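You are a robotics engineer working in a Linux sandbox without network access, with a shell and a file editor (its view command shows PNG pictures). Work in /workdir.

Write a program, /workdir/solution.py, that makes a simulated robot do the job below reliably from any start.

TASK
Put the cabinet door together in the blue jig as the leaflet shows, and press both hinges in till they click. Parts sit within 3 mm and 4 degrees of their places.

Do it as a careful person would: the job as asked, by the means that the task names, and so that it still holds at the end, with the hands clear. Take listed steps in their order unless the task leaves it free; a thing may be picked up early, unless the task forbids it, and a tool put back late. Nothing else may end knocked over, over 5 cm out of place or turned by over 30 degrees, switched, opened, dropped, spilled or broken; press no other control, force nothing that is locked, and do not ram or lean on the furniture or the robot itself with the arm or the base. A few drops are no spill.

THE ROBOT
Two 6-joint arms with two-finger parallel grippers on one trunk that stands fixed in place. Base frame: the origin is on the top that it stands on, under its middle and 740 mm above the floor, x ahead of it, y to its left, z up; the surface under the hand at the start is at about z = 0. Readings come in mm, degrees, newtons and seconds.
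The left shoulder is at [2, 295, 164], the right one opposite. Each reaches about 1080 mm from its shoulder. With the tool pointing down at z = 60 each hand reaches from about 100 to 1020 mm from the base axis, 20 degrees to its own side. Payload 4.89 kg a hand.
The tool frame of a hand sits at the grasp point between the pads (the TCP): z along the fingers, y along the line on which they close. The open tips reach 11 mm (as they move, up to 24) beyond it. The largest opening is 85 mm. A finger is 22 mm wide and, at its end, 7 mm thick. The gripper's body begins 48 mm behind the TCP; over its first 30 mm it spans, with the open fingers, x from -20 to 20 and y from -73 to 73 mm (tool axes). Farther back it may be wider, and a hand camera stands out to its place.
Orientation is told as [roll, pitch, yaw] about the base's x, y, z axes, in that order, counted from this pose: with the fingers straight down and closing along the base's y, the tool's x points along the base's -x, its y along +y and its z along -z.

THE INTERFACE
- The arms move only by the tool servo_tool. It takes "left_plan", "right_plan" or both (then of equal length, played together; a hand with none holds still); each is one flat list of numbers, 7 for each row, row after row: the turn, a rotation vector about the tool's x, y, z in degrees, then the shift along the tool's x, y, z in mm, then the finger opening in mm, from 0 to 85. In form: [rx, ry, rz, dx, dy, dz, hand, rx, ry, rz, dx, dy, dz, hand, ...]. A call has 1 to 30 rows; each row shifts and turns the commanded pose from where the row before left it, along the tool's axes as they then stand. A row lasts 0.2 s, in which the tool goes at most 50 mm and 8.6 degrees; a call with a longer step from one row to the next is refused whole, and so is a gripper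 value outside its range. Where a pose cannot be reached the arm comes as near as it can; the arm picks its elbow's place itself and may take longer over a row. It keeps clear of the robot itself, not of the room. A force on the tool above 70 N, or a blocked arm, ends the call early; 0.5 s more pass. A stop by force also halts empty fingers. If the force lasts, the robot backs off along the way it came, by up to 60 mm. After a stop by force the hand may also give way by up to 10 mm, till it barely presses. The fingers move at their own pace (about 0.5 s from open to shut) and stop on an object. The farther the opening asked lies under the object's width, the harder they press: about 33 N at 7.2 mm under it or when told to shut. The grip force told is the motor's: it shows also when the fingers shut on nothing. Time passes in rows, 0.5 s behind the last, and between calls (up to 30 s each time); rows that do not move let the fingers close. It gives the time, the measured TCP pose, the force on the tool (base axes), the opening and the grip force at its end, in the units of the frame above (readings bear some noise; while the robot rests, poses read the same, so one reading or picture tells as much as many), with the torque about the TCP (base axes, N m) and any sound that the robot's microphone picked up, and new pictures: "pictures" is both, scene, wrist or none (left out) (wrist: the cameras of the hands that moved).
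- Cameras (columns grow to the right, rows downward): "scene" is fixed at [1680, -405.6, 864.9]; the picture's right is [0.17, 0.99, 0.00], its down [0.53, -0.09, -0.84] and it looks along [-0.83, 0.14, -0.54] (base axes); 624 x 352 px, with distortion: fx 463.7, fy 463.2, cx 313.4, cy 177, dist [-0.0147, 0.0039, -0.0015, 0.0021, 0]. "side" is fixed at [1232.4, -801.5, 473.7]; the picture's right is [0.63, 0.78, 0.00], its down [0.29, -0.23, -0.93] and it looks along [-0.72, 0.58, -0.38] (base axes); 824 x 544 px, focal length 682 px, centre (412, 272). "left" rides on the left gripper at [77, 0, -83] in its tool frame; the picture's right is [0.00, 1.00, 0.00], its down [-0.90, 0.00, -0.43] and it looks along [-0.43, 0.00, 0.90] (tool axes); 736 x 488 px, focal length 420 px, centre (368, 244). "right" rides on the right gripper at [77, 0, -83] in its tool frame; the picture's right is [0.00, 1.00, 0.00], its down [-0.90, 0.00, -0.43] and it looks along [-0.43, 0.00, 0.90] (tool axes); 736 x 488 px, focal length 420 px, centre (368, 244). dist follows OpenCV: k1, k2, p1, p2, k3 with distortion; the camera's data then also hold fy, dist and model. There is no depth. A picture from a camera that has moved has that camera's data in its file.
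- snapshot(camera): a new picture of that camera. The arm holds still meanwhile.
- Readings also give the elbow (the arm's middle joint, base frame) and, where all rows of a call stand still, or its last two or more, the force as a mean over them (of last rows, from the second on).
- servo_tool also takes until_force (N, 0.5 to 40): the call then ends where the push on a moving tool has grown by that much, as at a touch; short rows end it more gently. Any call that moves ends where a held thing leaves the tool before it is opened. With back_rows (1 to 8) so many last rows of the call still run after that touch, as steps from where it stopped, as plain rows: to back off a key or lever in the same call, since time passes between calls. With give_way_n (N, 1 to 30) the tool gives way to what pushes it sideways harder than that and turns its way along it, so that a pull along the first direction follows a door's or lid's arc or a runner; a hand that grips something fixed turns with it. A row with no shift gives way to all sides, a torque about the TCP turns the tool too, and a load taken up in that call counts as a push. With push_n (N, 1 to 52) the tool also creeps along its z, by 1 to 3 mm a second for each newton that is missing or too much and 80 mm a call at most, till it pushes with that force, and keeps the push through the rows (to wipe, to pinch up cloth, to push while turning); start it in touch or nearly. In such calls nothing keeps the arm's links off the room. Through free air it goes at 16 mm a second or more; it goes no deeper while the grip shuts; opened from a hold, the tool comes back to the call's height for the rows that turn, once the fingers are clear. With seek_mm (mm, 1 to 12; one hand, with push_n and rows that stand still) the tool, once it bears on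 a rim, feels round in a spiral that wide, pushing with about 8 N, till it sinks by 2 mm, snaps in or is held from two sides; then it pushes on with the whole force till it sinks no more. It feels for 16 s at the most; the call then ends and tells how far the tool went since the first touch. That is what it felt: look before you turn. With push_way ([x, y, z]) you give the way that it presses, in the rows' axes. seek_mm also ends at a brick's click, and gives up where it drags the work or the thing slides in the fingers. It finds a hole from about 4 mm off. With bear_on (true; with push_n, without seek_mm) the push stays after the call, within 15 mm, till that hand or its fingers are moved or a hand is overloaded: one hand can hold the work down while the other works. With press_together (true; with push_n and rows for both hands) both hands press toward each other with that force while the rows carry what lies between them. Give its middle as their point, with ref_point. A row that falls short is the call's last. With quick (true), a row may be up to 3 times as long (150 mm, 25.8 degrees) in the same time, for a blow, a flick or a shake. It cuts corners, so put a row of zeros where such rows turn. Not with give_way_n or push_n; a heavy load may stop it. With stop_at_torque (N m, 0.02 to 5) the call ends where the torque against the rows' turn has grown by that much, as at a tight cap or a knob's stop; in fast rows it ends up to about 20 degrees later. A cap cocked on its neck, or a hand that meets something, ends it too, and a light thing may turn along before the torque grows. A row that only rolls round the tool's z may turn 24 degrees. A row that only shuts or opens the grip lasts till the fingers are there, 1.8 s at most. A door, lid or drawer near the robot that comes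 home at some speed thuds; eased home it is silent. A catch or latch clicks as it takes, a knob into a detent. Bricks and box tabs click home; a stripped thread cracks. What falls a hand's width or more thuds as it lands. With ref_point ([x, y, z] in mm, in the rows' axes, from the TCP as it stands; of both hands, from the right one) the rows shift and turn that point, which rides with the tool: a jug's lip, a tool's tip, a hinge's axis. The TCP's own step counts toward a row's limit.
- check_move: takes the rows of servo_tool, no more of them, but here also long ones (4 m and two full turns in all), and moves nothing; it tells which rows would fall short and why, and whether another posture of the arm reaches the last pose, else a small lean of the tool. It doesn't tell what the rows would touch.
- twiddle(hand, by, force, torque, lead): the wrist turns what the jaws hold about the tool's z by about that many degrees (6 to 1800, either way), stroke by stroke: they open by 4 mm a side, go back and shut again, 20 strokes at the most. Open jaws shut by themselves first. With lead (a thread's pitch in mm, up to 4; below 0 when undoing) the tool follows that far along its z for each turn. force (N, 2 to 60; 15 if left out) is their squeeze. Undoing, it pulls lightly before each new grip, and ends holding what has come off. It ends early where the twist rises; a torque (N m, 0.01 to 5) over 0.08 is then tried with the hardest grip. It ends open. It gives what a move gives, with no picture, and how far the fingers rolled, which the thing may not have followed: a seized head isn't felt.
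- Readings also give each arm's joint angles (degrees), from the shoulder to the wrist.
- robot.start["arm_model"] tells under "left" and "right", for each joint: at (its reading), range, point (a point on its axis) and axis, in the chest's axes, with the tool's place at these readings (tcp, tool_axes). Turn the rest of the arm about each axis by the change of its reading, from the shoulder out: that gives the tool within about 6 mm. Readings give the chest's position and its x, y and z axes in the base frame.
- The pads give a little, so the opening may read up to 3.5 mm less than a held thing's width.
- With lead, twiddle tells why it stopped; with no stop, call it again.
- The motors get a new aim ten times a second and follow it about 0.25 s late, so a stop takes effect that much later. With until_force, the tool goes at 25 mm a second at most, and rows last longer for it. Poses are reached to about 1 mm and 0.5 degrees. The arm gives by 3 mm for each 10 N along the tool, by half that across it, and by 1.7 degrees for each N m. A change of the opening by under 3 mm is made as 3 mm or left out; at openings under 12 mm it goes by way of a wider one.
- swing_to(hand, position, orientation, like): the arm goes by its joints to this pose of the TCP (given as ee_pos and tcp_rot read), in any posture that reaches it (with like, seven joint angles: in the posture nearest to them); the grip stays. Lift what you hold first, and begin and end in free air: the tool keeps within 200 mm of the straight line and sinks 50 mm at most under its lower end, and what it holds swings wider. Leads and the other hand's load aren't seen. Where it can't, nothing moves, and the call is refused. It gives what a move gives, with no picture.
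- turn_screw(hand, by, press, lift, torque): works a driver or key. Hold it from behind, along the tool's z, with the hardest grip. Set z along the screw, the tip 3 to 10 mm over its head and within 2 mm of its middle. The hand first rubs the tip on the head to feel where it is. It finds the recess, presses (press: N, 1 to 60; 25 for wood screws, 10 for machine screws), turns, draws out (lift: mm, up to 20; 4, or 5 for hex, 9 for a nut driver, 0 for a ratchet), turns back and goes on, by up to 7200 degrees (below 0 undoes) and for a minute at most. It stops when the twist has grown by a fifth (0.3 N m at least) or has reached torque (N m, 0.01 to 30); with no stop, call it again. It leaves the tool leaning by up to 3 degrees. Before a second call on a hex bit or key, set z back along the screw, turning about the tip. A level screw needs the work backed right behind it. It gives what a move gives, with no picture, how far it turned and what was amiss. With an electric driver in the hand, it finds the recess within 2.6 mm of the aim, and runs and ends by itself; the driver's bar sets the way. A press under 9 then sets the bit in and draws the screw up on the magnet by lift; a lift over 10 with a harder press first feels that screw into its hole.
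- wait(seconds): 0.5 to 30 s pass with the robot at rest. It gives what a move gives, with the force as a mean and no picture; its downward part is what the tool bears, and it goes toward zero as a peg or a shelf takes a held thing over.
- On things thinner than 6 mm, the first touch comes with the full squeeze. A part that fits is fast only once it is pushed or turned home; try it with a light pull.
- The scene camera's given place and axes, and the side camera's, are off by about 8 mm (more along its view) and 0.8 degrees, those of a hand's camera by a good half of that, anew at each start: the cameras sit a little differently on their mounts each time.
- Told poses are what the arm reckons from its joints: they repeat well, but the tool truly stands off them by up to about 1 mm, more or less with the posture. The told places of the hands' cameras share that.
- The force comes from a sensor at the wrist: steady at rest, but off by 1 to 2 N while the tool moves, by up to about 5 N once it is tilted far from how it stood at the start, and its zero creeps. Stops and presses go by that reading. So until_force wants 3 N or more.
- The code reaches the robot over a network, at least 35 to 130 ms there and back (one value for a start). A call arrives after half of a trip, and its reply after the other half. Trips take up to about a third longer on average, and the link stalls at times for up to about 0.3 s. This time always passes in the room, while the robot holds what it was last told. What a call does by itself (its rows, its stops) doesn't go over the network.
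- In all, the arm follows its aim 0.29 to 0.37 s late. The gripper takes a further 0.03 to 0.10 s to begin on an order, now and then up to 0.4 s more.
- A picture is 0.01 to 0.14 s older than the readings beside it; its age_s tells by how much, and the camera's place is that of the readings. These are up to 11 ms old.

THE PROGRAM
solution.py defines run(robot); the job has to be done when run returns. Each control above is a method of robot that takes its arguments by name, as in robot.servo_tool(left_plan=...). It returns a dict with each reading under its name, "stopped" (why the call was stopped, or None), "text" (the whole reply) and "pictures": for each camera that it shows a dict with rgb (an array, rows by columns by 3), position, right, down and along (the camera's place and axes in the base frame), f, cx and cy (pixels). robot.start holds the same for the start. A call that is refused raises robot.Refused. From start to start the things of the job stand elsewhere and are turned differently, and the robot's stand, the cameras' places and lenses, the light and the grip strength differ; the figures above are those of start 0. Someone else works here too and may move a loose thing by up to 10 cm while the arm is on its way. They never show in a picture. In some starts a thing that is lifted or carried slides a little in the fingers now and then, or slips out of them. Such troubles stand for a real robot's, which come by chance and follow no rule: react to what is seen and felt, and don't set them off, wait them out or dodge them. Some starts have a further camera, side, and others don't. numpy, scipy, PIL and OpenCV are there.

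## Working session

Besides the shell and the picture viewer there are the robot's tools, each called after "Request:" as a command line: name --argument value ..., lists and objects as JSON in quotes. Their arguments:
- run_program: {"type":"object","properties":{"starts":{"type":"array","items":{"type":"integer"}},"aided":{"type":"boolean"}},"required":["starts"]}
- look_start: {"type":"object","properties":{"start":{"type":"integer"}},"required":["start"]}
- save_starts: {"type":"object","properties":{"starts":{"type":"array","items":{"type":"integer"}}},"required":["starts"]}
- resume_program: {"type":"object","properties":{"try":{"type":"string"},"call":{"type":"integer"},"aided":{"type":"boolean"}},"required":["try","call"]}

Start 0 reads:
time_s: 0.0
left_ee_pos: [560.0, 43.2, 359.2]
left_tcp_rot: [0.0, 0.1, 0.3]
left_ft_force: [0.0, 0.0, 0.0]
left_ft_torque: [0.0, 0.0, 0.0]
left_opening: 85.2
left_gripper_force: 0.0
left_joint angles: [24.7, 16.6, 0.0, 69.0, 85.5, 90.0, 24.9]
left_elbow: [166.8, 363.2, 571.0]
right_ee_pos: [529.7, -467.4, 359.6]
right_tcp_rot: [0.0, 0.0, 0.0]
right_ft_force: [0.0, 0.0, 0.0]
right_ft_torque: [0.0, 0.0, 0.0]
right_opening: 85.2
right_gripper_force: 0.1
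right_joint angles: [-22.3, -5.3, 0.0, 93.2, 87.9, 90.0, -22.3]
right_elbow: [27.1, -398.9, 586.8]
chest position: [0.1, -0.1, 163.8]
chest axes: [[1.0, 0.0004, 0.0], [-0.0004, 1.0, 0.0], [0.0, 0.0, 1.0]]
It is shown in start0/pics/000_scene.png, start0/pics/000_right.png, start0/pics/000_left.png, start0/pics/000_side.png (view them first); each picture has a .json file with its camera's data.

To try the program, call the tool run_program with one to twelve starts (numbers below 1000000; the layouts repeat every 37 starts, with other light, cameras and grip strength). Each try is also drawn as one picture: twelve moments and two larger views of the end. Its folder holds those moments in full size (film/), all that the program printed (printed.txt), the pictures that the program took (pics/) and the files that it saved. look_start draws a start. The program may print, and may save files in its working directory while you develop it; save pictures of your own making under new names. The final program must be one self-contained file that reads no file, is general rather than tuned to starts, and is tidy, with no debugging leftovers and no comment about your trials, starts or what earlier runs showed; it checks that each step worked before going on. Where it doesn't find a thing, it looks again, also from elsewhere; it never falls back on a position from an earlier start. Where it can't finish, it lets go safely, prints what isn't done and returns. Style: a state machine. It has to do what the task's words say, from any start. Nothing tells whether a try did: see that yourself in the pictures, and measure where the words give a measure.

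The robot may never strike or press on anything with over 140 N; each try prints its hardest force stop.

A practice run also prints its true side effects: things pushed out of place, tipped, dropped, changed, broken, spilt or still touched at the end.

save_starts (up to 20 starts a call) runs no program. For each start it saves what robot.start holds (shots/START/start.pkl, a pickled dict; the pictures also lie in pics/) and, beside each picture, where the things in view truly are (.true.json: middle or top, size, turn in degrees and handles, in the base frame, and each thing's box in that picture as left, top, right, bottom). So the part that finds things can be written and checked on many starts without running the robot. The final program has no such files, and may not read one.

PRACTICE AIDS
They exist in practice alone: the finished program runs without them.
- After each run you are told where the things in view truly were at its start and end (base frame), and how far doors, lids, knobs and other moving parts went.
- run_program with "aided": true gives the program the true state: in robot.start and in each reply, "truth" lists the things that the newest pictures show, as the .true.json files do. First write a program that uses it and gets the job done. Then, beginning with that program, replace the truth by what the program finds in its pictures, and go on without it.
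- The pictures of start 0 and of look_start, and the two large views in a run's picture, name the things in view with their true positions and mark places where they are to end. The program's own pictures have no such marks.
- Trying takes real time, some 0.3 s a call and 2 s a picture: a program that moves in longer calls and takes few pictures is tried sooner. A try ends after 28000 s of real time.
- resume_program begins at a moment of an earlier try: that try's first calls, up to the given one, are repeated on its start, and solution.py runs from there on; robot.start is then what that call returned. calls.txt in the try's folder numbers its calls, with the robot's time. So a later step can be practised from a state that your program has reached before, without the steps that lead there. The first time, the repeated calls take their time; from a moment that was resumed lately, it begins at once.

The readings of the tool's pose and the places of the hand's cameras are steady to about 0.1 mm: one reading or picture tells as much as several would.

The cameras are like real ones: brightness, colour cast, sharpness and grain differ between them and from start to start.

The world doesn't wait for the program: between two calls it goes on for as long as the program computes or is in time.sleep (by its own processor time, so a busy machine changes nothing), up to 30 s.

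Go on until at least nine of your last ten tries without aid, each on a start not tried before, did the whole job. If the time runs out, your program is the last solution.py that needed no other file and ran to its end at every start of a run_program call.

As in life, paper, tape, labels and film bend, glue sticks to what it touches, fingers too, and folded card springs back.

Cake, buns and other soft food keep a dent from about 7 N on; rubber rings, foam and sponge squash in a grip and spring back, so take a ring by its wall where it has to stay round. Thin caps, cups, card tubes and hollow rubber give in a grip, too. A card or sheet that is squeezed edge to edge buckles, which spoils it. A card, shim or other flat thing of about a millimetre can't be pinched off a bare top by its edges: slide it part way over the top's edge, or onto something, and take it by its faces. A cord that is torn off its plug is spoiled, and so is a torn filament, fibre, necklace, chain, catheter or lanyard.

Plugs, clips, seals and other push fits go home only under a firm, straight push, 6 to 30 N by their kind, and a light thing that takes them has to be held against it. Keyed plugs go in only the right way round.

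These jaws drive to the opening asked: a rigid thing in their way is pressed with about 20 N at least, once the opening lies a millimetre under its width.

```bash
cd /workdir; ls -laR . | head -50; cat start0/pics/*.json; nproc; free -g; python3 -c "import cv2, numpy, scipy; print(cv2.__version__, numpy.__version__, scipy.__version__)"
```

```text
.:
total 16
drwxr-xr-x  4 agent agent 4096 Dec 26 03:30 .
drwxr-xr-x 22 root  root  4096 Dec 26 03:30 ..
drwxr-xr-x  2 agent agent 4096 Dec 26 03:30 pics
drwxr-xr-x  3 agent agent 4096 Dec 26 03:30 start0

./pics:
total 8
drwxr-xr-x 2 agent agent 4096 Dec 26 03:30 .
drwxr-xr-x 4 agent agent 4096 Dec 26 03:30 ..

./start0:
total 12
drwxr-xr-x 3 agent agent 4096 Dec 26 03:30 .
drwxr-xr-x 4 agent agent 4096 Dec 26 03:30 ..
drwxr-xr-x 2 agent agent 4096 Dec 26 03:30 pics

./start0/pics:
total 2028
drwxr-xr-x 2 agent agent   4096 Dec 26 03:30 .
drwxr-xr-x 3 agent agent   4096 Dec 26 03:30 ..
-rw-r--r-- 1 agent agent    191 Jan  1  1970 000_left.json
-rw-r--r-- 1 agent agent 502129 Jan  1  1970 000_left.png
-rw-r--r-- 1 agent agent    193 Jan  1  1970 000_right.json
-rw-r--r-- 1 agent agent 536593 Jan  1  1970 000_right.png
-rw-r--r-- 1 agent agent    273 Jan  1  1970 000_scene.json
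-rw-r--r-- 1 agent agent 377545 Jan  1  1970 000_scene.png
-rw-r--r-- 1 agent agent    195 Jan  1  1970 000_side.json
-rw-r--r-- 1 agent agent 623493 Jan  1  1970 000_side.png
{"position": [482.9, 42.1, 443.1], "right": [-0.0023, 1.0, 0.0016], "down": [0.9044, 0.0013, 0.4267], "along": [0.4267, 0.0025, -0.9043], "f": 420.2, "cx": 368.0, "cy": 244.0, "age_s": 0.039}{"position": [452.8, -467.8, 442.8], "right": [0.0015, 1.0, -0.0002], "down": [0.903, -0.0013, 0.4295], "along": [0.4295, -0.0007, -0.903], "f": 420.2, "cx": 368.0, "cy": 244.0, "age_s": 0.042}{"position": [1680.0, -405.6, 864.9], "right": [0.1716, 0.9852, 0.0], "down": [0.5345, -0.0931, -0.84], "along": [-0.8276, 0.1441, -0.5426], "f": 463.7, "cx": 313.4, "cy": 177.0, "fy": 463.2, "dist": [-0.0147, 0.0039, -0.0015, 0.0021, 0], "model": "radial", "age_s": 0.043}{"position": [1232.4, -801.5, 473.7], "right": [0.6261, 0.7797, 0.0], "down": [0.2927, -0.235, -0.9269], "along": [-0.7227, 0.5803, -0.3753], "f": 681.6, "cx": 412.0, "cy": 272.0, "age_s": 0.073}2
               total        used        free      shared  buff/cache   available
Mem:               3           0           3           0           0           3
Swap:              0           0           0
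4.12.0 2.3.5 1.16.1
```

View /workdir/start0/pics/000_scene.png

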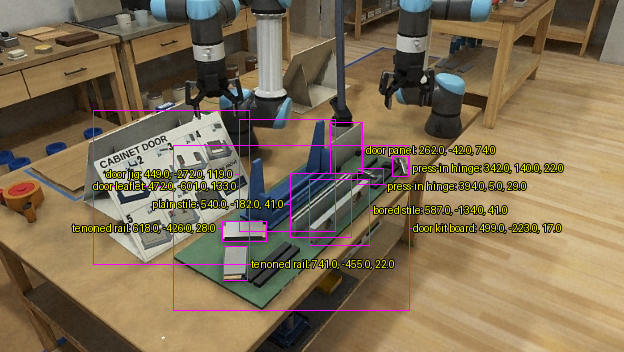

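View /workdir/start0/pics/000_right.png

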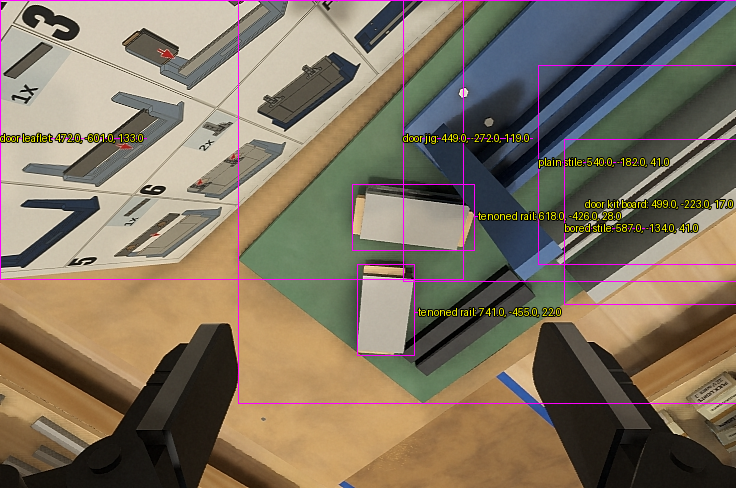

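View /workdir/start0/pics/000_left.png

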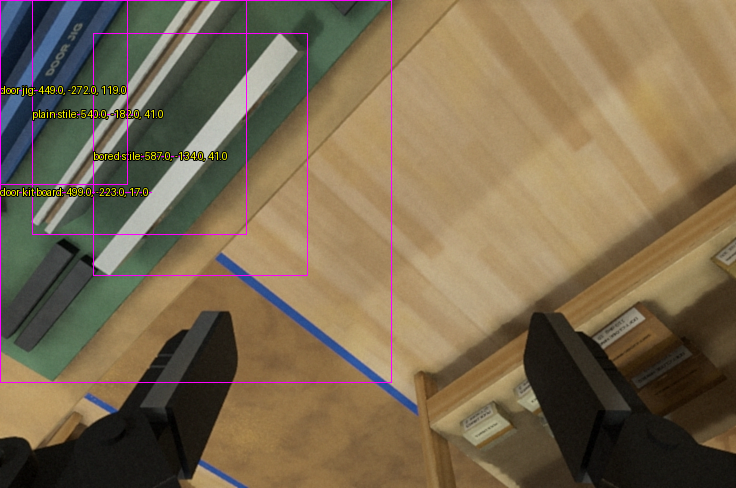

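View /workdir/start0/pics/000_side.png

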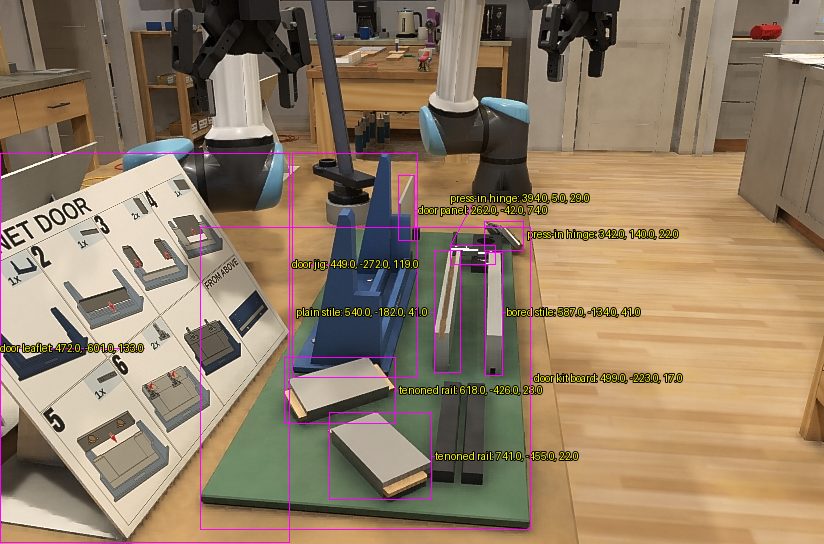

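Request:
save_starts --starts '[0,1,2,3,4,5,6,7,8,9,10,11,12,13,14,15,16,17,18,19]'

```text
shots/0: start.pkl, pics/000_scene.true.json, pics/000_right.true.json, pics/000_left.true.json, pics/000_side.true.json
shots/1: start.pkl, pics/000_scene.true.json, pics/000_right.true.json, pics/000_left.true.json, pics/000_side.true.json
shots/2: start.pkl, pics/000_scene.true.json, pics/000_right.true.json, pics/000_left.true.json, pics/000_side.true.json
shots/3: start.pkl, pics/000_scene.true.json, pics/000_right.true.json, pics/000_left.true.json, pics/000_side.true.json
shots/4: start.pkl, pics/000_scene.true.json, pics/000_right.true.json, pics/000_left.true.json, pics/000_side.true.json
shots/5: start.pkl, pics/000_scene.true.json, pics/000_right.true.json, pics/000_left.true.json, pics/000_side.true.json
shots/6: start.pkl, pics/000_scene.true.json, pics/000_right.true.json, pics/000_left.true.json, pics/000_side.true.json
shots/7: start.pkl, pics/000_scene.true.json, pics/000_right.true.json, pics/000_left.true.json, pics/000_side.true.json
shots/8: start.pkl, pics/000_scene.true.json, pics/000_right.true.json, pics/000_left.true.json, pics/000_side.true.json
shots/9: start.pkl, pics/000_scene.true.json, pics/000_right.true.json, pics/000_left.true.json, pics/000_side.true.json
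shots/10: start.pkl, pics/000_scene.true.json, pics/000_right.true.json, pics/000_left.true.json, pics/000_side.true.json
shots/11: start.pkl, pics/000_scene.true.json, pics/000_right.true.json, pics/000_left.true.json, pics/000_side.true.json
shots/12: start.pkl, pics/000_scene.true.json, pics/000_right.true.json, pics/000_left.true.json, pics/000_side.true.json
shots/13: start.pkl, pics/000_scene.true.json, pics/000_right.true.json, pics/000_left.true.json, pics/000_side.true.json
shots/14: start.pkl, pics/000_scene.true.json, pics/000_right.true.json, pics/000_left.true.json, pics/000_side.true.json
shots/15: start.pkl, pics/000_scene.true.json, pics/000_right.true.json, pics/000_left.true.json, pics/000_side.true.json
shots/16: start.pkl, pics/000_scene.true.json, pics/000_right.true.json, pics/000_left.true.json, pics/000_side.true.json
shots/17: start.pkl, pics/000_scene.true.json, pics/000_right.true.json, pics/000_left.true.json, pics/000_side.true.json
shots/18: start.pkl, pics/000_scene.true.json, pics/000_right.true.json, pics/000_left.true.json, pics/000_side.true.json
shots/19: start.pkl, pics/000_scene.true.json, pics/000_right.true.json, pics/000_left.true.json, pics/000_side.true.json
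```

```bash
cd /workdir; ls -la shots/0 shots/0/pics; cat shots/0/pics/000_scene.true.json; python3 -c "
import pickle
s=pickle.load(open('shots/0/start.pkl','rb'))
for k,v in s.items():
    if k!='pictures': print(k,':',v)
for k,v in s['pictures'].items():
    print(k,{a:(b if a!='rgb' else b.shape) for a,b in v.items()})
"
```

```text
shots/0:
total 4080
drwxr-xr-x  3 agent agent    4096 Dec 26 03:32 .
drwxr-xr-x 22 agent agent    4096 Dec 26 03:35 ..
drwxr-xr-x  2 agent agent    4096 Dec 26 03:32 pics
-rw-r--r--  1 agent agent 4163804 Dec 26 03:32 start.pkl

shots/0/pics:
total 2092
drwxr-xr-x 2 agent agent   4096 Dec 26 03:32 .
drwxr-xr-x 3 agent agent   4096 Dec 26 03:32 ..
-rw-r--r-- 1 agent agent    191 Jan  1  1970 000_left.json
-rw-r--r-- 1 agent agent 530078 Jan  1  1970 000_left.png
-rw-r--r-- 1 agent agent   1543 Jan  1  1970 000_left.true.json
-rw-r--r-- 1 agent agent    193 Jan  1  1970 000_right.json
-rw-r--r-- 1 agent agent 548350 Jan  1  1970 000_right.png
-rw-r--r-- 1 agent agent   1634 Jan  1  1970 000_right.true.json
-rw-r--r-- 1 agent agent    273 Jan  1  1970 000_scene.json
-rw-r--r-- 1 agent agent 382102 Jan  1  1970 000_scene.png
-rw-r--r-- 1 agent agent   1729 Jan  1  1970 000_scene.true.json
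-rw-r--r-- 1 agent agent    195 Jan  1  1970 000_side.json
-rw-r--r-- 1 agent agent 633286 Jan  1  1970 000_side.png
-rw-r--r-- 1 agent agent   1728 Jan  1  1970 000_side.true.json
{"time_s": 0.0, "things": [{"name": "plain stile", "centre": [540.0, -182.0, 41.0], "size": [300.0, 19.0, 57.0], "yaw": 135.0, "tilt": 0, "foot_top_z": [12.0, 69.0], "box": [290, 173, 351, 237]}, {"name": "tenoned rail", "centre": [618.0, -426.0, 28.0], "size": [57.0, 19.0, 124.0], "yaw": 172.0, "tilt": 90, "foot_top_z": [12.0, 43.0], "box": [222, 221, 266, 241]}, {"name": "tenoned rail", "centre": [741.0, -455.0, 22.0], "size": [57.0, 19.0, 124.0], "yaw": 85.0, "tilt": 90, "foot_top_z": [12.0, 31.0], "box": [223, 246, 247, 280]}, {"name": "door panel", "centre": [262.0, -42.0, 74.0], "size": [203.0, 6.0, 123.0], "yaw": 135.0, "tilt": 0, "foot_top_z": [12.0, 135.0], "box": [330, 122, 362, 173]}, {"name": "bored stile", "centre": [587.0, -134.0, 41.0], "size": [300.0, 57.0, 19.0], "yaw": -45.0, "tilt": 90, "foot_top_z": [12.0, 69.0], "box": [309, 179, 369, 245]}, {"name": "press-in hinge", "centre": [394.0, 5.0, 29.0], "size": [62.0, 82.0, 29.0], "yaw": -45.0, "tilt": 0, "foot_top_z": [15.0, 44.0], "box": [357, 168, 383, 184]}, {"name": "press-in hinge", "centre": [342.0, 140.0, 22.0], "size": [62.0, 82.0, 29.0], "yaw": 100.0, "tilt": 37, "foot_top_z": [-20.0, 65.0], "box": [392, 156, 408, 176]}, {"name": "door leaflet", "centre": [472.0, -601.0, 133.0], "size": [420.0, 193.0, 265.0], "yaw": 131.0, "tilt": 0, "foot_top_z": [0.0, 265.0], "box": [93, 110, 249, 264]}, {"name": "door jig", "centre": [449.0, -272.0, 119.0], "size": [350.0, 125.0, 214.0], "yaw": 135.0, "tilt": 0, "foot_top_z": [12.0, 226.0], "box": [239, 119, 335, 231]}, {"name": "door kit board", "centre": [499.0, -223.0, 17.0], "size":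 [820.0, 320.0, 34.0], "yaw": 135.0, "tilt": 0, "foot_top_z": [0.0, 34.0], "box": [173, 145, 409, 310]}]}stopped : None
text : time_s: 0.0
left_ee_pos: [560.0, 43.2, 359.2]
left_tcp_rot: [0.0, 0.1, 0.3]
left_ft_force: [0.0, 0.0, 0.0]
left_ft_torque: [0.0, 0.0, 0.0]
left_opening: 85.2
left_gripper_force: 0.0
left_joint angles: [24.7, 16.6, 0.0, 69.0, 85.5, 90.0, 24.9]
left_elbow: [166.8, 363.2, 571.0]
right_ee_pos: [529.7, -467.4, 359.6]
right_tcp_rot: [0.0, 0.0, 0.0]
right_ft_force: [0.0, 0.0, 0.0]
right_ft_torque: [0.0, 0.0, 0.0]
right_opening: 85.2
right_gripper_force: 0.1
right_joint angles: [-22.3, -5.3, 0.0, 93.2, 87.9, 90.0, -22.3]
right_elbow: [27.1, -398.9, 586.8]
chest position: [0.1, -0.1, 163.8]
chest axes: [[1.0, 0.0004, 0.0], [-0.0004, 1.0, 0.0], [0.0, 0.0, 1.0]]
time_s : 0.0
left_ee_pos : [560.0, 43.2, 359.2]
left_tcp_rot : [0.0, 0.1, 0.3]
left_ft_force : [0.0, 0.0, 0.0]
left_ft_torque : [0.0, 0.0, 0.0]
left_opening : 85.2
left_gripper_force : 0.0
left_joint angles : [24.7, 16.6, 0.0, 69.0, 85.5, 90.0, 24.9]
left_elbow : [166.8, 363.2, 571.0]
right_ee_pos : [529.7, -467.4, 359.6]
right_tcp_rot : [0.0, 0.0, 0.0]
right_ft_force : [0.0, 0.0, 0.0]
right_ft_torque : [0.0, 0.0, 0.0]
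right_opening : 85.2
right_gripper_force : 0.1
right_joint angles : [-22.3, -5.3, 0.0, 93.2, 87.9, 90.0, -22.3]
right_elbow : [27.1, -398.9, 586.8]
chest position : [0.1, -0.1, 163.8]
chest axes : [[1.0, 0.0004, 0.0], [-0.0004, 1.0, 0.0], [0.0, 0.0, 1.0]]
arm_model : {'left': {'at': [24.67, 16.6, 0.0, 69.0, 85.46, 89.99, 24.9], 'range': [[-170.0, 170.0], [-95.0, 112.0], [0.0, 0.0], [2.0, 164.0], [-66.0, 273.0], [-170.0, 170.0], [-175.0, 175.0]], 'point': [[60.0, 420.0, 0.0], [2.4, 294.6, 0.0], [2.4, 294.6, 0.0], [167.4, 363.0, 407.3], [522.6, 199.8, 437.4], [469.6, 84.4, 437.4], [560.2, 42.8, 337.2]], 'axis': [[0.0, 0.0, -1.0], [0.4174, 0.9087, 0.0], [0.0, 0.0, 0.0], [0.4174, 0.9087, 0.0], [-0.4174, -0.9087, 0.0], [0.9087, -0.4174, -0.0023], [0.0022, -0.0008, 1.0]], 'slides': [False, False, False, False, False, False, False], 'tcp': [559.9, 42.9, 195.1], 'tool_axes': [[-1.0, -0.004, 0.0022], [-0.004, 1.0, 0.0008], [-0.0022, 0.0008, -1.0]]}, 'right': {'at': [-22.27, -5.3, 0.0, 93.17, 87.91, 90.02, -22.27], 'range': [[-170.0, 170.0], [-95.0, 112.0], [0.0, 0.0], [2.0, 164.0], [-66.0, 273.0], [-170.0, 170.0], [-175.0, 175.0]], 'point': [[60.0, -420.0, 0.0], [112.3, -292.3, 0.0], [112.3, -292.3, 0.0], [26.3, -398.7, 423.2], [388.9, -547.1, 437.8], [437.0, -429.6, 437.8], [529.6, -467.5, 337.9]], 'axis': [[0.0, 0.0, 1.0], [0.3789, 0.9254, 0.0], [0.0, 0.0, 0.0], [0.3789, 0.9254, 0.0], [-0.3789, -0.9254, 0.0], [-0.9254, 0.3789, -0.0007], [0.0006, -0.0006, -1.0]], 'slides': [False, False, False, False, False, False, False], 'tcp': [529.7, -467.6, 195.8], 'tool_axes': [[-1.0, 0.0, -0.0006], [0.0, 1.0, -0.0006], [0.0006, -0.0006, -1.0]]}}
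scene {'position': array([1680. , -405.6,  864.9]), 'right': array([0.1716, 0.9852, 0.    ]), 'down': array([ 0.5345, -0.0931, -0.84  ]), 'along': array([-0.8276,  0.1441, -0.5426]), 'f': 463.7, 'cx': 313.4, 'cy': 177.0, 'fy': 463.2, 'dist': array([-0.0147,  0.0039, -0.0015,  0.0021,  0.    ]), 'model': 'radial', 'age_s': 0.043, 'rgb': (352, 624, 3)}
right {'position': array([ 452.8, -467.8,  442.8]), 'right': array([ 1.5e-03,  1.0e+00, -2.0e-04]), 'down': array([ 0.903 , -0.0013,  0.4295]), 'along': array([ 4.295e-01, -7.000e-04, -9.030e-01]), 'f': 420.2, 'cx': 368.0, 'cy': 244.0, 'age_s': 0.042, 'rgb': (488, 736, 3)}
left {'position': array([482.9,  42.1, 443.1]), 'right': array([-0.0023,  1.    ,  0.0016]), 'down': array([0.9044, 0.0013, 0.4267]), 'along': array([ 0.4267,  0.0025, -0.9043]), 'f': 420.2, 'cx': 368.0, 'cy': 244.0, 'age_s': 0.039, 'rgb': (488, 736, 3)}
side {'position': array([1232.4, -801.5,  473.7]), 'right': array([0.6261, 0.7797, 0.    ]), 'down': array([ 0.2927, -0.235 , -0.9269]), 'along': array([-0.7227,  0.5803, -0.3753]), 'f': 681.6, 'cx': 412.0, 'cy': 272.0, 'age_s': 0.073, 'rgb': (544, 824, 3)}
```

Request:
save_starts --starts '[20,21,22,23,24,25,26]'

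```text
shots/20: start.pkl, pics/000_scene.true.json, pics/000_right.true.json, pics/000_left.true.json, pics/000_side.true.json
shots/21: start.pkl, pics/000_scene.true.json, pics/000_right.true.json, pics/000_left.true.json, pics/000_side.true.json
shots/22: start.pkl, pics/000_scene.true.json, pics/000_right.true.json, pics/000_left.true.json, pics/000_side.true.json
shots/23: start.pkl, pics/000_scene.true.json, pics/000_right.true.json, pics/000_left.true.json, pics/000_side.true.json
shots/24: start.pkl, pics/000_scene.true.json, pics/000_right.true.json, pics/000_left.true.json, pics/000_side.true.json
shots/25: start.pkl, pics/000_scene.true.json, pics/000_right.true.json, pics/000_left.true.json, pics/000_side.true.json
shots/26: start.pkl, pics/000_scene.true.json, pics/000_right.true.json, pics/000_left.true.json, pics/000_side.true.json
```

```bash
cd /workdir; cat > lay.py <<'E'
import json,glob,numpy as np,pickle,sys
def things(s):
    T={}
    for f in glob.glob(f'shots/{s}/pics/*.true.json'):
        for t in json.load(open(f))['things']:
            T[(t['name'],tuple(t['centre']))]=t
    return list(T.values())
if __name__=='__main__':
  for s in range(int(sys.argv[1]),int(sys.argv[2])):
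    T=things(s); st=pickle.load(open(f'shots/{s}/start.pkl','rb'))
    b=[t for t in T if t['name']=='door kit board'][0]
    j=[t for t in T if t['name']=='door jig'][0]
    print('---',s,list(st['pictures']),'board',b['centre'],b['yaw'],b['size'],'jig',j['centre'],j['yaw'],'L',st['left_ee_pos'],'R',st['right_ee_pos'], 'scene',st['pictures']['scene']['position'])
    a=np.radians(b['yaw']);R=np.array([[np.cos(a),np.sin(a)],[-np.sin(a),np.cos(a)]])
    for t in sorted(T,key=lambda t:t['name']):
        if t is b: continue
        p=R@(np.array(t['centre'][:2])-b['centre'][:2])
        print('   %-15s %7.0f %7.0f z %4.0f yaw %5.0f tilt %3.0f'%(t['name'],*p,t['centre'][2],(t['yaw']-b['yaw']+180)%360-180,t['tilt']),t['size'],t['foot_top_z'],{k:v for k,v in t.items() if k not in('name','centre','size','yaw','tilt','foot_top_z','box')} or '')
E
python3 lay.py 0 20
```

```text
--- 0 ['scene', 'right', 'left', 'side'] board [499.0, -223.0, 17.0] 135.0 [820.0, 320.0, 34.0] jig [449.0, -272.0, 119.0] 135.0 L [560.0, 43.2, 359.2] R [529.7, -467.4, 359.6] scene [1680.  -405.6  864.9]
   bored stile           1    -125 z   41 yaw  -180 tilt  90 [300.0, 57.0, 19.0] [12.0, 69.0] 
   door jig              1      70 z  119 yaw     0 tilt   0 [350.0, 125.0, 214.0] [12.0, 226.0] 
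   door leaflet       -248     286 z  133 yaw    -4 tilt   0 [420.0, 193.0, 265.0] [0.0, 265.0] 
   door panel          296      40 z   74 yaw     0 tilt   0 [203.0, 6.0, 123.0] [12.0, 135.0] 
   plain stile           0     -58 z   41 yaw     0 tilt   0 [300.0, 19.0, 57.0] [12.0, 69.0] 
   press-in hinge      235     -87 z   29 yaw  -180 tilt   0 [62.0, 82.0, 29.0] [15.0, 44.0] 
   press-in hinge      368    -146 z   22 yaw   -35 tilt  37 [62.0, 82.0, 29.0] [-20.0, 65.0] 
   tenoned rail       -228      59 z   28 yaw    37 tilt  90 [57.0, 19.0, 124.0] [12.0, 43.0] 
   tenoned rail       -335      -7 z   22 yaw   -50 tilt  90 [57.0, 19.0, 124.0] [12.0, 31.0] 
--- 1 ['scene', 'right', 'left', 'side'] board [534.0, -187.0, 17.0] 135.0 [820.0, 320.0, 34.0] jig [484.0, -237.0, 119.0] 135.0 L [547.7, 121.4, 305.2] R [489.3, -386.0, 352.0] scene [1172.3 -267.3  996. ]
   bored stile           0    -124 z   41 yaw  -180 tilt  90 [300.0, 57.0, 19.0] [12.0, 69.0] 
   door jig             -0      71 z  119 yaw     0 tilt   0 [350.0, 125.0, 214.0] [12.0, 226.0] 
   door leaflet       -253     281 z  133 yaw    -6 tilt   0 [420.0, 193.0, 265.0] [0.0, 265.0] 
   door panel          295      40 z   74 yaw     0 tilt   0 [203.0, 6.0, 123.0] [12.0, 135.0] 
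   plain stile           0     -58 z   41 yaw     0 tilt   0 [300.0, 19.0, 57.0] [12.0, 69.0] 
   press-in hinge      229     -45 z   29 yaw   -15 tilt   4 [62.0, 82.0, 29.0] [11.0, 48.0] 
   press-in hinge      317    -157 z   22 yaw   172 tilt  11 [62.0, 82.0, 29.0] [-1.0, 45.0] 
   tenoned rail       -338     -11 z   22 yaw  -112 tilt  90 [57.0, 19.0, 124.0] [12.0, 31.0] 
   tenoned rail       -223      30 z   22 yaw     4 tilt  90 [57.0, 19.0, 124.0] [12.0, 31.0] 
--- 2 ['scene', 'right', 'left', 'side'] board [463.0, -187.0, 17.0] 135.0 [820.0, 320.0, 34.0] jig [414.0, -237.0, 119.0] 135.0 L [552.6, 96.7, 319.5] R [604.5, -368.7, 309.6] scene [1351.5 -545.1 1268.7]
   bored stile           0    -124 z   41 yaw  -180 tilt  90 [300.0, 57.0, 19.0] [12.0, 69.0] 
   door jig             -1      70 z  119 yaw     0 tilt   0 [350.0, 125.0, 214.0] [12.0, 226.0] 
   door leaflet       -359     285 z  133 yaw    -4 tilt   0 [420.0, 193.0, 265.0] [0.0, 265.0] 
   door panel          295      40 z   74 yaw     0 tilt   0 [203.0, 6.0, 123.0] [12.0, 135.0] 
   plain stile           0     -58 z   41 yaw     0 tilt   0 [300.0, 19.0, 57.0] [12.0, 69.0] 
   press-in hinge      235     -86 z   29 yaw  -180 tilt   0 [62.0, 82.0, 29.0] [15.0, 44.0] 
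   press-in hinge      433    -110 z   17 yaw    97 tilt  25 [62.0, 82.0, 29.0] [-15.0, 50.0] 
   tenoned rail       -274    -105 z   36 yaw  -140 tilt  90 [57.0, 19.0, 124.0] [26.0, 45.0] 
   tenoned rail       -351    -155 z   22 yaw  -106 tilt  90 [57.0, 19.0, 124.0] [12.0, 31.0] 
--- 3 ['scene', 'right', 'left', 'side'] board [463.0, -187.0, 17.0] 135.0 [820.0, 320.0, 34.0] jig [414.0, -237.0, 119.0] 135.0 L [473.9, 27.4, 389.1] R [485.7, -388.0, 287.1] scene [1055.9 -424.7 1012.8]
   bored stile           0    -124 z   41 yaw  -180 tilt  90 [300.0, 57.0, 19.0] [12.0, 69.0] 
   door jig             -1      70 z  119 yaw     0 tilt   0 [350.0, 125.0, 214.0] [12.0, 226.0] 
   door leaflet       -309     295 z  133 yaw    -2 tilt   0 [420.0, 193.0, 265.0] [0.0, 265.0] 
   door panel          295      40 z   74 yaw     0 tilt   0 [203.0, 6.0, 123.0] [12.0, 135.0] 
   plain stile           0     -59 z   41 yaw     1 tilt   0 [300.0, 19.0, 57.0] [12.0, 69.0] 
   press-in hinge      235     -86 z   29 yaw  -180 tilt   0 [62.0, 82.0, 29.0] [15.0, 44.0] 
   press-in hinge      390     -47 z   24 yaw    22 tilt  17 [62.0, 82.0, 29.0] [-2.0, 50.0] 
   tenoned rail       -349      -9 z   22 yaw   -55 tilt  90 [57.0, 19.0, 124.0] [12.0, 31.0] 
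   tenoned rail       -203     -28 z   24 yaw   -82 tilt  93 [57.0, 19.0, 124.0] [12.0, 37.0] 
--- 4 ['scene', 'right', 'left', 'side'] board [534.0, -187.0, 17.0] 135.0 [820.0, 320.0, 34.0] jig [484.0, -237.0, 119.0] 135.0 L [558.4, 55.2, 346.3] R [463.0, -500.0, 292.8] scene [1400.5 -154.  1205. ]
   bored stile           0    -124 z   41 yaw  -180 tilt  90 [300.0, 57.0, 19.0] [12.0, 69.0] 
   carton leaflet     -185     522 z  133 yaw  -180 tilt   0 [420.0, 193.0, 265.0] [0.0, 265.0] 
   door jig             -0      71 z  119 yaw     0 tilt   0 [350.0, 125.0, 214.0] [12.0, 226.0] 
   door leaflet       -281     291 z  133 yaw     5 tilt   0 [420.0, 193.0, 265.0] [0.0, 265.0] 
   door panel          295      40 z   74 yaw     0 tilt   0 [203.0, 6.0, 123.0] [12.0, 135.0] 
   plain stile           0     -58 z   41 yaw     0 tilt   0 [300.0, 19.0, 57.0] [12.0, 69.0] 
   press-in hinge      235     -86 z   29 yaw  -180 tilt   0 [62.0, 82.0, 29.0] [15.0, 44.0] 
   press-in hinge      308     135 z   24 yaw   -94 tilt  17 [62.0, 82.0, 29.0] [-2.0, 50.0] 
   tenoned rail       -308      55 z   28 yaw   129 tilt  90 [57.0, 19.0, 124.0] [12.0, 43.0] 
   tenoned rail       -231      -1 z   22 yaw  -157 tilt  90 [57.0, 19.0, 124.0] [12.0, 31.0] 
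--- 5 ['scene', 'right', 'left', 'side'] board [534.0, -187.0, 17.0] 135.0 [820.0, 320.0, 34.0] jig [484.0, -237.0, 119.0] 135.0 L [557.4, 64.9, 333.8] R [517.6, -338.8, 342.4] scene [1224.6 -442.8  944.1]
   bored stile           0    -124 z   41 yaw  -180 tilt  90 [300.0, 57.0, 19.0] [12.0, 69.0] 
   door jig             -0      71 z  119 yaw     0 tilt   0 [350.0, 125.0, 214.0] [12.0, 226.0] 
   door leaflet       -310     288 z  133 yaw    -1 tilt   0 [420.0, 193.0, 265.0] [0.0, 265.0] 
   door panel          295      40 z   74 yaw     0 tilt   0 [203.0, 6.0, 123.0] [12.0, 135.0] 
   plain stile        -118     -50 z   41 yaw     1 tilt   0 [300.0, 19.0, 57.0] [12.0, 69.0] 
   press-in hinge      235     -86 z   29 yaw  -180 tilt   0 [62.0, 82.0, 29.0] [15.0, 44.0] 
   press-in hinge      371    -119 z   27 yaw   -97 tilt   0 [62.0, 82.0, 29.0] [12.0, 41.0] 
   tenoned rail       -330     -23 z   22 yaw    81 tilt  90 [57.0, 19.0, 124.0] [12.0, 31.0] 
   tenoned rail       -199    -168 z   19 yaw   -99 tilt  88 [57.0, 19.0, 124.0] [0.0, 39.0] 
--- 6 ['scene', 'right', 'left', 'side'] board [534.0, -258.0, 17.0] 135.0 [820.0, 320.0, 34.0] jig [484.0, -307.0, 119.0] 135.0 L [470.0, 64.0, 396.4] R [418.2, -430.8, 385.9] scene [670.8 433.7 870.2]
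   bored stile           0    -124 z   41 yaw  -180 tilt  90 [300.0, 57.0, 19.0] [12.0, 69.0] 
   door jig              1      70 z  119 yaw     0 tilt   0 [350.0, 125.0, 214.0] [12.0, 226.0] 
   door leaflet       -226     274 z  133 yaw    -2 tilt   0 [420.0, 193.0, 265.0] [0.0, 265.0] 
   door panel          295      40 z   74 yaw     0 tilt   0 [203.0, 6.0, 123.0] [12.0, 135.0] 
   plain stile           0     -58 z   41 yaw     0 tilt   0 [300.0, 19.0, 57.0] [12.0, 69.0] 
   press-in hinge      235     -87 z   29 yaw  -180 tilt   0 [62.0, 82.0, 29.0] [15.0, 44.0] 
   press-in hinge      331    -157 z   22 yaw  -179 tilt  12 [62.0, 82.0, 29.0] [-1.0, 45.0] 
   tenoned rail       -407     -69 z   22 yaw   -31 tilt  90 [57.0, 19.0, 124.0] [12.0, 31.0] 
   tenoned rail       -239       3 z   22 yaw   104 tilt  90 [57.0, 19.0, 124.0] [12.0, 31.0] 
--- 7 ['scene', 'right', 'left', 'side'] board [569.0, -223.0, 17.0] 135.0 [820.0, 320.0, 34.0] jig [520.0, -272.0, 119.0] 135.0 L [466.5, 85.0, 370.1] R [503.3, -446.7, 305.1] scene [1304.3 -427.5  790.4]
   bored stile           1    -125 z   41 yaw  -180 tilt  90 [300.0, 57.0, 19.0] [12.0, 69.0] 
   carton leaflet     -185     520 z  133 yaw  -180 tilt   0 [420.0, 193.0, 265.0] [0.0, 265.0] 
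   door jig             -0      69 z  119 yaw     0 tilt   0 [350.0, 125.0, 214.0] [12.0, 226.0] 
   door leaflet       -220     286 z  133 yaw     4 tilt   0 [420.0, 193.0, 265.0] [0.0, 265.0] 
   door panel          296      40 z   74 yaw     0 tilt   0 [203.0, 6.0, 123.0] [12.0, 135.0] 
   plain stile           1     -59 z   41 yaw     0 tilt   0 [300.0, 19.0, 57.0] [12.0, 69.0] 
   press-in hinge      202    -139 z   27 yaw   168 tilt   0 [62.0, 82.0, 29.0] [12.0, 41.0] 
   press-in hinge      410     -40 z   21 yaw   150 tilt  31 [62.0, 82.0, 29.0] [-13.0, 54.0] 
   tenoned rail       -299      23 z   22 yaw   145 tilt  90 [57.0, 19.0, 124.0] [12.0, 31.0] 
   tenoned rail       -392    -127 z   22 yaw  -164 tilt  90 [57.0, 19.0, 124.0] [12.0, 31.0] 
--- 8 ['scene', 'right', 'left', 'side'] board [499.0, -152.0, 17.0] 135.0 [820.0, 320.0, 34.0] jig [449.0, -201.0, 119.0] 135.0 L [533.2, 174.6, 344.2] R [613.0, -369.2, 291.9] scene [1154.  -263.  1029.1]
   bored stile           0    -124 z   41 yaw  -180 tilt  90 [300.0, 57.0, 19.0] [12.0, 69.0] 
   door jig              1      70 z  119 yaw     0 tilt   0 [350.0, 125.0, 214.0] [12.0, 226.0] 
   door leaflet       -330     260 z  133 yaw     0 tilt   0 [420.0, 193.0, 265.0] [0.0, 265.0] 
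   door panel          295      40 z   74 yaw     0 tilt   0 [203.0, 6.0, 123.0] [12.0, 135.0] 
   plain stile         299    -197 z   10 yaw     1 tilt  90 [300.0, 19.0, 57.0] [0.0, 19.0] 
   press-in hinge      235     -87 z   29 yaw  -180 tilt   0 [62.0, 82.0, 29.0] [15.0, 44.0] 
   press-in hinge      435     -53 z   17 yaw   119 tilt  26 [62.0, 82.0, 29.0] [-19.0, 52.0] 
   tenoned rail       -233    -158 z   22 yaw   -99 tilt  90 [57.0, 19.0, 124.0] [12.0, 31.0] 
   tenoned rail       -437     -79 z   18 yaw   -86 tilt  98 [57.0, 19.0, 124.0] [-1.0, 36.0] 
--- 9 ['scene', 'right', 'left', 'side'] board [534.0, -187.0, 17.0] 135.0 [820.0, 320.0, 34.0] jig [484.0, -237.0, 119.0] 135.0 L [554.7, 82.1, 342.3] R [584.0, -377.1, 349.3] scene [1631.5 -386.5 1015.2]
   bored stile           0    -124 z   41 yaw  -180 tilt  90 [300.0, 57.0, 19.0] [12.0, 69.0] 
   door jig             -0      71 z  119 yaw     0 tilt   0 [350.0, 125.0, 214.0] [12.0, 226.0] 
   door leaflet       -241     282 z  133 yaw     3 tilt   0 [420.0, 193.0, 265.0] [0.0, 265.0] 
   door panel          295      40 z   74 yaw     0 tilt   0 [203.0, 6.0, 123.0] [12.0, 135.0] 
   plain stile           0     -58 z   41 yaw     0 tilt   0 [300.0, 19.0, 57.0] [12.0, 69.0] 
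   press-in hinge      235     -86 z   29 yaw  -180 tilt   0 [62.0, 82.0, 29.0] [15.0, 44.0] 
   press-in hinge      349    -152 z   27 yaw  -104 tilt   0 [62.0, 82.0, 29.0] [12.0, 41.0] 
   tenoned rail       -421    -100 z   20 yaw    34 tilt  84 [57.0, 19.0, 124.0] [-1.0, 40.0] 
   tenoned rail       -276       8 z   22 yaw   122 tilt  90 [57.0, 19.0, 124.0] [12.0, 31.0] 
--- 10 ['scene', 'right', 'left', 'side'] board [463.0, -187.0, 17.0] 135.0 [820.0, 320.0, 34.0] jig [414.0, -237.0, 119.0] 135.0 L [474.4, 22.8, 384.7] R [517.2, -432.0, 340.9] scene [1463.2 -397.  1199.3]
   bored stile           0    -124 z   41 yaw  -180 tilt  90 [300.0, 57.0, 19.0] [12.0, 69.0] 
   door jig             -1      70 z  119 yaw     0 tilt   0 [350.0, 125.0, 214.0] [12.0, 226.0] 
   door leaflet       -352     298 z  133 yaw     2 tilt   0 [420.0, 193.0, 265.0] [0.0, 265.0] 
   door panel          295      40 z   74 yaw     0 tilt   0 [203.0, 6.0, 123.0] [12.0, 135.0] 
   plain stile        -223     -29 z   41 yaw  -177 tilt   0 [300.0, 19.0, 57.0] [12.0, 69.0] 
   press-in hinge      235     -86 z   29 yaw  -180 tilt   0 [62.0, 82.0, 29.0] [15.0, 44.0] 
   press-in hinge      375    -176 z   12 yaw    94 tilt  19 [62.0, 82.0, 29.0] [-18.0, 43.0] 
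   tenoned rail       -233    -145 z   22 yaw    89 tilt  90 [57.0, 19.0, 124.0] [12.0, 31.0] 
   tenoned rail       -404    -132 z   22 yaw    45 tilt  90 [57.0, 19.0, 124.0] [12.0, 31.0] 
--- 11 ['scene', 'right', 'left', 'side'] board [605.0, -258.0, 17.0] 135.0 [820.0, 320.0, 34.0] jig [555.0, -307.0, 119.0] 135.0 L [559.9, 30.5, 334.0] R [448.4, -338.3, 387.7] scene [1382.2 -380.3  864. ]
   bored stile           0    -124 z   41 yaw  -180 tilt  90 [300.0, 57.0, 19.0] [12.0, 69.0] 
   door jig              1      70 z  119 yaw     0 tilt   0 [350.0, 125.0, 214.0] [12.0, 226.0] 
   door panel          295      40 z   74 yaw     0 tilt   0 [203.0, 6.0, 123.0] [12.0, 135.0] 
   plain stile           0     -58 z   41 yaw     0 tilt   0 [300.0, 19.0, 57.0] [12.0, 69.0] 
   press-in hinge      423     -42 z   16 yaw  -165 tilt  16 [62.0, 82.0, 29.0] [-11.0, 42.0] 
   press-in hinge      325     -86 z   29 yaw  -180 tilt   0 [62.0, 82.0, 29.0] [15.0, 44.0] 
   tenoned rail       -396    -140 z   22 yaw  -142 tilt  90 [57.0, 19.0, 124.0] [12.0, 31.0] 
   tenoned rail       -216       3 z   22 yaw  -166 tilt  90 [57.0, 19.0, 124.0] [12.0, 31.0] 
--- 12 ['scene', 'right', 'left', 'side'] board [534.0, -187.0, 17.0] 135.0 [820.0, 320.0, 34.0] jig [484.0, -237.0, 119.0] 135.0 L [545.0, 132.0, 361.2] R [564.6, -434.2, 317.9] scene [1397.5 -143.9  852.8]
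   bored stile           0    -124 z   41 yaw  -180 tilt  90 [300.0, 57.0, 19.0] [12.0, 69.0] 
   carton leaflet     -185     522 z  133 yaw  -180 tilt   0 [420.0, 193.0, 265.0] [0.0, 265.0] 
   door jig             -0      71 z  119 yaw     0 tilt   0 [350.0, 125.0, 214.0] [12.0, 226.0] 
   door leaflet       -345     308 z  133 yaw     1 tilt   0 [420.0, 193.0, 265.0] [0.0, 265.0] 
   door panel          295      40 z   74 yaw     0 tilt   0 [203.0, 6.0, 123.0] [12.0, 135.0] 
   plain stile           0     -58 z   41 yaw     0 tilt   0 [300.0, 19.0, 57.0] [12.0, 69.0] 
   press-in hinge      247     -44 z   29 yaw   -18 tilt   4 [62.0, 82.0, 29.0] [11.0, 47.0] 
   press-in hinge      390    -124 z   27 yaw   -76 tilt   0 [62.0, 82.0, 29.0] [12.0, 41.0] 
   tenoned rail       -346     -89 z   36 yaw  -164 tilt  90 [57.0, 19.0, 124.0] [26.0, 45.0] 
   tenoned rail       -277      10 z   22 yaw  -178 tilt  90 [57.0, 19.0, 124.0] [12.0, 31.0] 
--- 13 ['scene', 'right', 'left', 'side'] board [463.0, -187.0, 17.0] 135.0 [820.0, 320.0, 34.0] jig [414.0, -237.0, 119.0] 135.0 L [560.9, 11.2, 353.2] R [540.2, -374.5, 329.6] scene [1292.5 -450.3  776.4]
   bored stile           0    -124 z   41 yaw  -180 tilt  90 [300.0, 57.0, 19.0] [12.0, 69.0] 
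   door jig             -1      70 z  119 yaw     0 tilt   0 [350.0, 125.0, 214.0] [12.0, 226.0] 
   door leaflet       -315     281 z  133 yaw     1 tilt   0 [420.0, 193.0, 265.0] [0.0, 265.0] 
   door panel          295      40 z   74 yaw     0 tilt   0 [203.0, 6.0, 123.0] [12.0, 135.0] 
   plain stile          16     -66 z   41 yaw   178 tilt   0 [300.0, 19.0, 57.0] [12.0, 69.0] 
   press-in hinge      235     -86 z   29 yaw  -180 tilt   0 [62.0, 82.0, 29.0] [15.0, 44.0] 
   press-in hinge      362     -65 z   29 yaw  -121 tilt   5 [62.0, 82.0, 29.0] [10.0, 48.0] 
   tenoned rail       -108      -1 z   50 yaw  -180 tilt  55 [57.0, 19.0, 124.0] [7.0, 94.0] 
   tenoned rail       -408     -60 z   25 yaw   -68 tilt 102 [57.0, 19.0, 124.0] [-2.0, 51.0] 
--- 14 ['scene', 'right', 'left', 'side'] board [463.0, -187.0, 17.0] 135.0 [820.0, 320.0, 34.0] jig [414.0, -237.0, 119.0] 135.0 L [464.3, 96.4, 357.2] R [552.9, -513.2, 325.0] scene [1459.3 -357.2 1169. ]
   bored stile           0    -124 z   41 yaw  -180 tilt  90 [300.0, 57.0, 19.0] [12.0, 69.0] 
   door jig             -1      70 z  119 yaw     0 tilt   0 [350.0, 125.0, 214.0] [12.0, 226.0] 
   door leaflet       -315     297 z  133 yaw     2 tilt   0 [420.0, 193.0, 265.0] [0.0, 265.0] 
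   door panel          295      40 z   74 yaw     0 tilt   0 [203.0, 6.0, 123.0] [12.0, 135.0] 
   plain stile        -104     -42 z   41 yaw    -3 tilt   0 [300.0, 19.0, 57.0] [12.0, 69.0] 
   press-in hinge      351     -33 z   29 yaw    50 tilt   4 [62.0, 82.0, 29.0] [11.0, 47.0] 
   press-in hinge      429    -130 z   15 yaw   164 tilt  36 [62.0, 82.0, 29.0] [-24.0, 54.0] 
   tenoned rail       -320      -9 z   22 yaw    74 tilt  90 [57.0, 19.0, 124.0] [12.0, 31.0] 
   tenoned rail       -469    -105 z   16 yaw   -67 tilt  92 [57.0, 19.0, 124.0] [0.0, 32.0] 
--- 15 ['scene', 'right', 'left', 'side'] board [534.0, -187.0, 17.0] 135.0 [820.0, 320.0, 34.0] jig [484.0, -237.0, 119.0] 135.0 L [633.7, 100.1, 298.5] R [497.7, -358.8, 331.0] scene [1608.5 -694.1  972.2]
   bored stile           0    -124 z   41 yaw  -180 tilt  90 [300.0, 57.0, 19.0] [12.0, 69.0] 
   door jig             -0      71 z  119 yaw     0 tilt   0 [350.0, 125.0, 214.0] [12.0, 226.0] 
   door leaflet       -370     276 z  133 yaw     4 tilt   0 [420.0, 193.0, 265.0] [0.0, 265.0] 
   door panel          295      40 z   74 yaw     0 tilt   0 [203.0, 6.0, 123.0] [12.0, 135.0] 
   plain stile          20     -40 z   41 yaw  -174 tilt   0 [300.0, 19.0, 57.0] [12.0, 69.0] 
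   press-in hinge      235     -86 z   29 yaw  -180 tilt   0 [62.0, 82.0, 29.0] [15.0, 44.0] 
   press-in hinge      363    -112 z   27 yaw   -64 tilt   0 [62.0, 82.0, 29.0] [12.0, 41.0] 
   tenoned rail       -279      14 z   22 yaw  -173 tilt  90 [57.0, 19.0, 124.0] [12.0, 31.0] 
   tenoned rail       -398     -73 z   22 yaw   -11 tilt  90 [57.0, 19.0, 124.0] [12.0, 31.0] 
--- 16 ['scene', 'right', 'left', 'side'] board [499.0, -223.0, 17.0] 135.0 [820.0, 320.0, 34.0] jig [449.0, -272.0, 119.0] 135.0 L [555.0, 78.9, 313.3] R [541.0, -510.5, 337.8] scene [1260.  -445.5  936. ]
   bored stile           1    -125 z   41 yaw  -180 tilt  90 [300.0, 57.0, 19.0] [12.0, 69.0] 
   carton leaflet     -185     521 z  133 yaw  -180 tilt   0 [420.0, 193.0, 265.0] [0.0, 265.0] 
   door jig              1      70 z  119 yaw     0 tilt   0 [350.0, 125.0, 214.0] [12.0, 226.0] 
   door leaflet       -355     283 z  133 yaw    -4 tilt   0 [420.0, 193.0, 265.0] [0.0, 265.0] 
   door panel          296      40 z   74 yaw     0 tilt   0 [203.0, 6.0, 123.0] [12.0, 135.0] 
   plain stile           0     -58 z   41 yaw     0 tilt   0 [300.0, 19.0, 57.0] [12.0, 69.0] 
   press-in hinge      235     -87 z   29 yaw  -180 tilt   0 [62.0, 82.0, 29.0] [15.0, 44.0] 
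   press-in hinge      325      98 z   24 yaw    91 tilt  17 [62.0, 82.0, 29.0] [-2.0, 50.0] 
   tenoned rail       -153      -4 z   73 yaw    -2 tilt  12 [57.0, 19.0, 124.0] [10.0, 136.0] 
   tenoned rail       -257     -85 z   36 yaw  -171 tilt  90 [57.0, 19.0, 124.0] [26.0, 45.0] 
--- 17 ['scene', 'right', 'left', 'side'] board [534.0, -187.0, 17.0] 135.0 [820.0, 320.0, 34.0] jig [484.0, -237.0, 119.0] 135.0 L [554.9, 84.0, 321.0] R [572.9, -377.9, 313.4] scene [1353.6 -193.4  882.4]
   bored stile           0    -124 z   41 yaw  -180 tilt  90 [300.0, 57.0, 19.0] [12.0, 69.0] 
   door jig             -0      71 z  119 yaw     0 tilt   0 [350.0, 125.0, 214.0] [12.0, 226.0] 
   door leaflet       -290     279 z  133 yaw    -4 tilt   0 [420.0, 193.0, 265.0] [0.0, 265.0] 
   door panel          295      40 z   74 yaw     0 tilt   0 [203.0, 6.0, 123.0] [12.0, 135.0] 
   plain stile           0     -58 z   41 yaw     0 tilt   0 [300.0, 19.0, 57.0] [12.0, 69.0] 
   press-in hinge      305     125 z   24 yaw   156 tilt  17 [62.0, 82.0, 29.0] [-2.0, 50.0] 
   press-in hinge      363     -78 z   27 yaw   -61 tilt   0 [62.0, 82.0, 29.0] [12.0, 41.0] 
   tenoned rail       -232      16 z   22 yaw    32 tilt  90 [57.0, 19.0, 124.0] [12.0, 31.0] 
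   tenoned rail       -182    -176 z   18 yaw    61 tilt  97 [57.0, 19.0, 124.0] [-6.0, 41.0] 
--- 18 ['scene', 'right', 'left', 'side'] board [534.0, -187.0, 17.0] 135.0 [820.0, 320.0, 34.0] jig [484.0, -237.0, 119.0] 135.0 L [561.2, 13.7, 330.9] R [503.4, -379.4, 354.7] scene [1876.5 -276.4 1438. ]
   bored stile           0    -124 z   41 yaw  -180 tilt  90 [300.0, 57.0, 19.0] [12.0, 69.0] 
   door jig             -0      71 z  119 yaw     0 tilt   0 [350.0, 125.0, 214.0] [12.0, 226.0] 
   door leaflet       -353     281 z  133 yaw    -1 tilt   0 [420.0, 193.0, 265.0] [0.0, 265.0] 
   door panel          295      40 z   74 yaw     0 tilt   0 [203.0, 6.0, 123.0] [12.0, 135.0] 
   plain stile          35     -49 z   41 yaw   170 tilt   0 [300.0, 19.0, 57.0] [12.0, 69.0] 
   press-in hinge      235     -86 z   29 yaw  -180 tilt   0 [62.0, 82.0, 29.0] [15.0, 44.0] 
   press-in hinge      308     115 z   24 yaw   106 tilt  17 [62.0, 82.0, 29.0] [-2.0, 50.0] 
   tenoned rail       -416    -141 z   21 yaw   -59 tilt  99 [57.0, 19.0, 124.0] [-1.0, 43.0] 
   tenoned rail       -298      30 z   22 yaw    -3 tilt  90 [57.0, 19.0, 124.0] [12.0, 31.0] 
--- 19 ['scene', 'right', 'left', 'side'] board [499.0, -152.0, 17.0] 135.0 [820.0, 320.0, 34.0] jig [449.0, -201.0, 119.0] 135.0 L [468.1, 82.8, 360.5] R [484.6, -281.9, 375.7] scene [1177.9 -276.1  979.4]
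   bored stile           0    -124 z   41 yaw  -180 tilt  90 [300.0, 57.0, 19.0] [12.0, 69.0] 
   door jig              1      70 z  119 yaw     0 tilt   0 [350.0, 125.0, 214.0] [12.0, 226.0] 
   door leaflet       -299     285 z  133 yaw    -2 tilt   0 [420.0, 193.0, 265.0] [0.0, 265.0] 
   door panel          295      40 z   74 yaw     0 tilt   0 [203.0, 6.0, 123.0] [12.0, 135.0] 
   plain stile         -53     -39 z   41 yaw     5 tilt   0 [300.0, 19.0, 57.0] [12.0, 69.0] 
   press-in hinge      235     -87 z   29 yaw  -180 tilt   0 [62.0, 82.0, 29.0] [15.0, 44.0] 
   press-in hinge      356    -135 z   27 yaw  -179 tilt   0 [62.0, 82.0, 29.0] [12.0, 41.0] 
   tenoned rail       -286      15 z   22 yaw    40 tilt  90 [57.0, 19.0, 124.0] [12.0, 31.0] 
   tenoned rail       -387     -36 z   22 yaw   -79 tilt  90 [57.0, 19.0, 124.0] [12.0, 31.0] 
```

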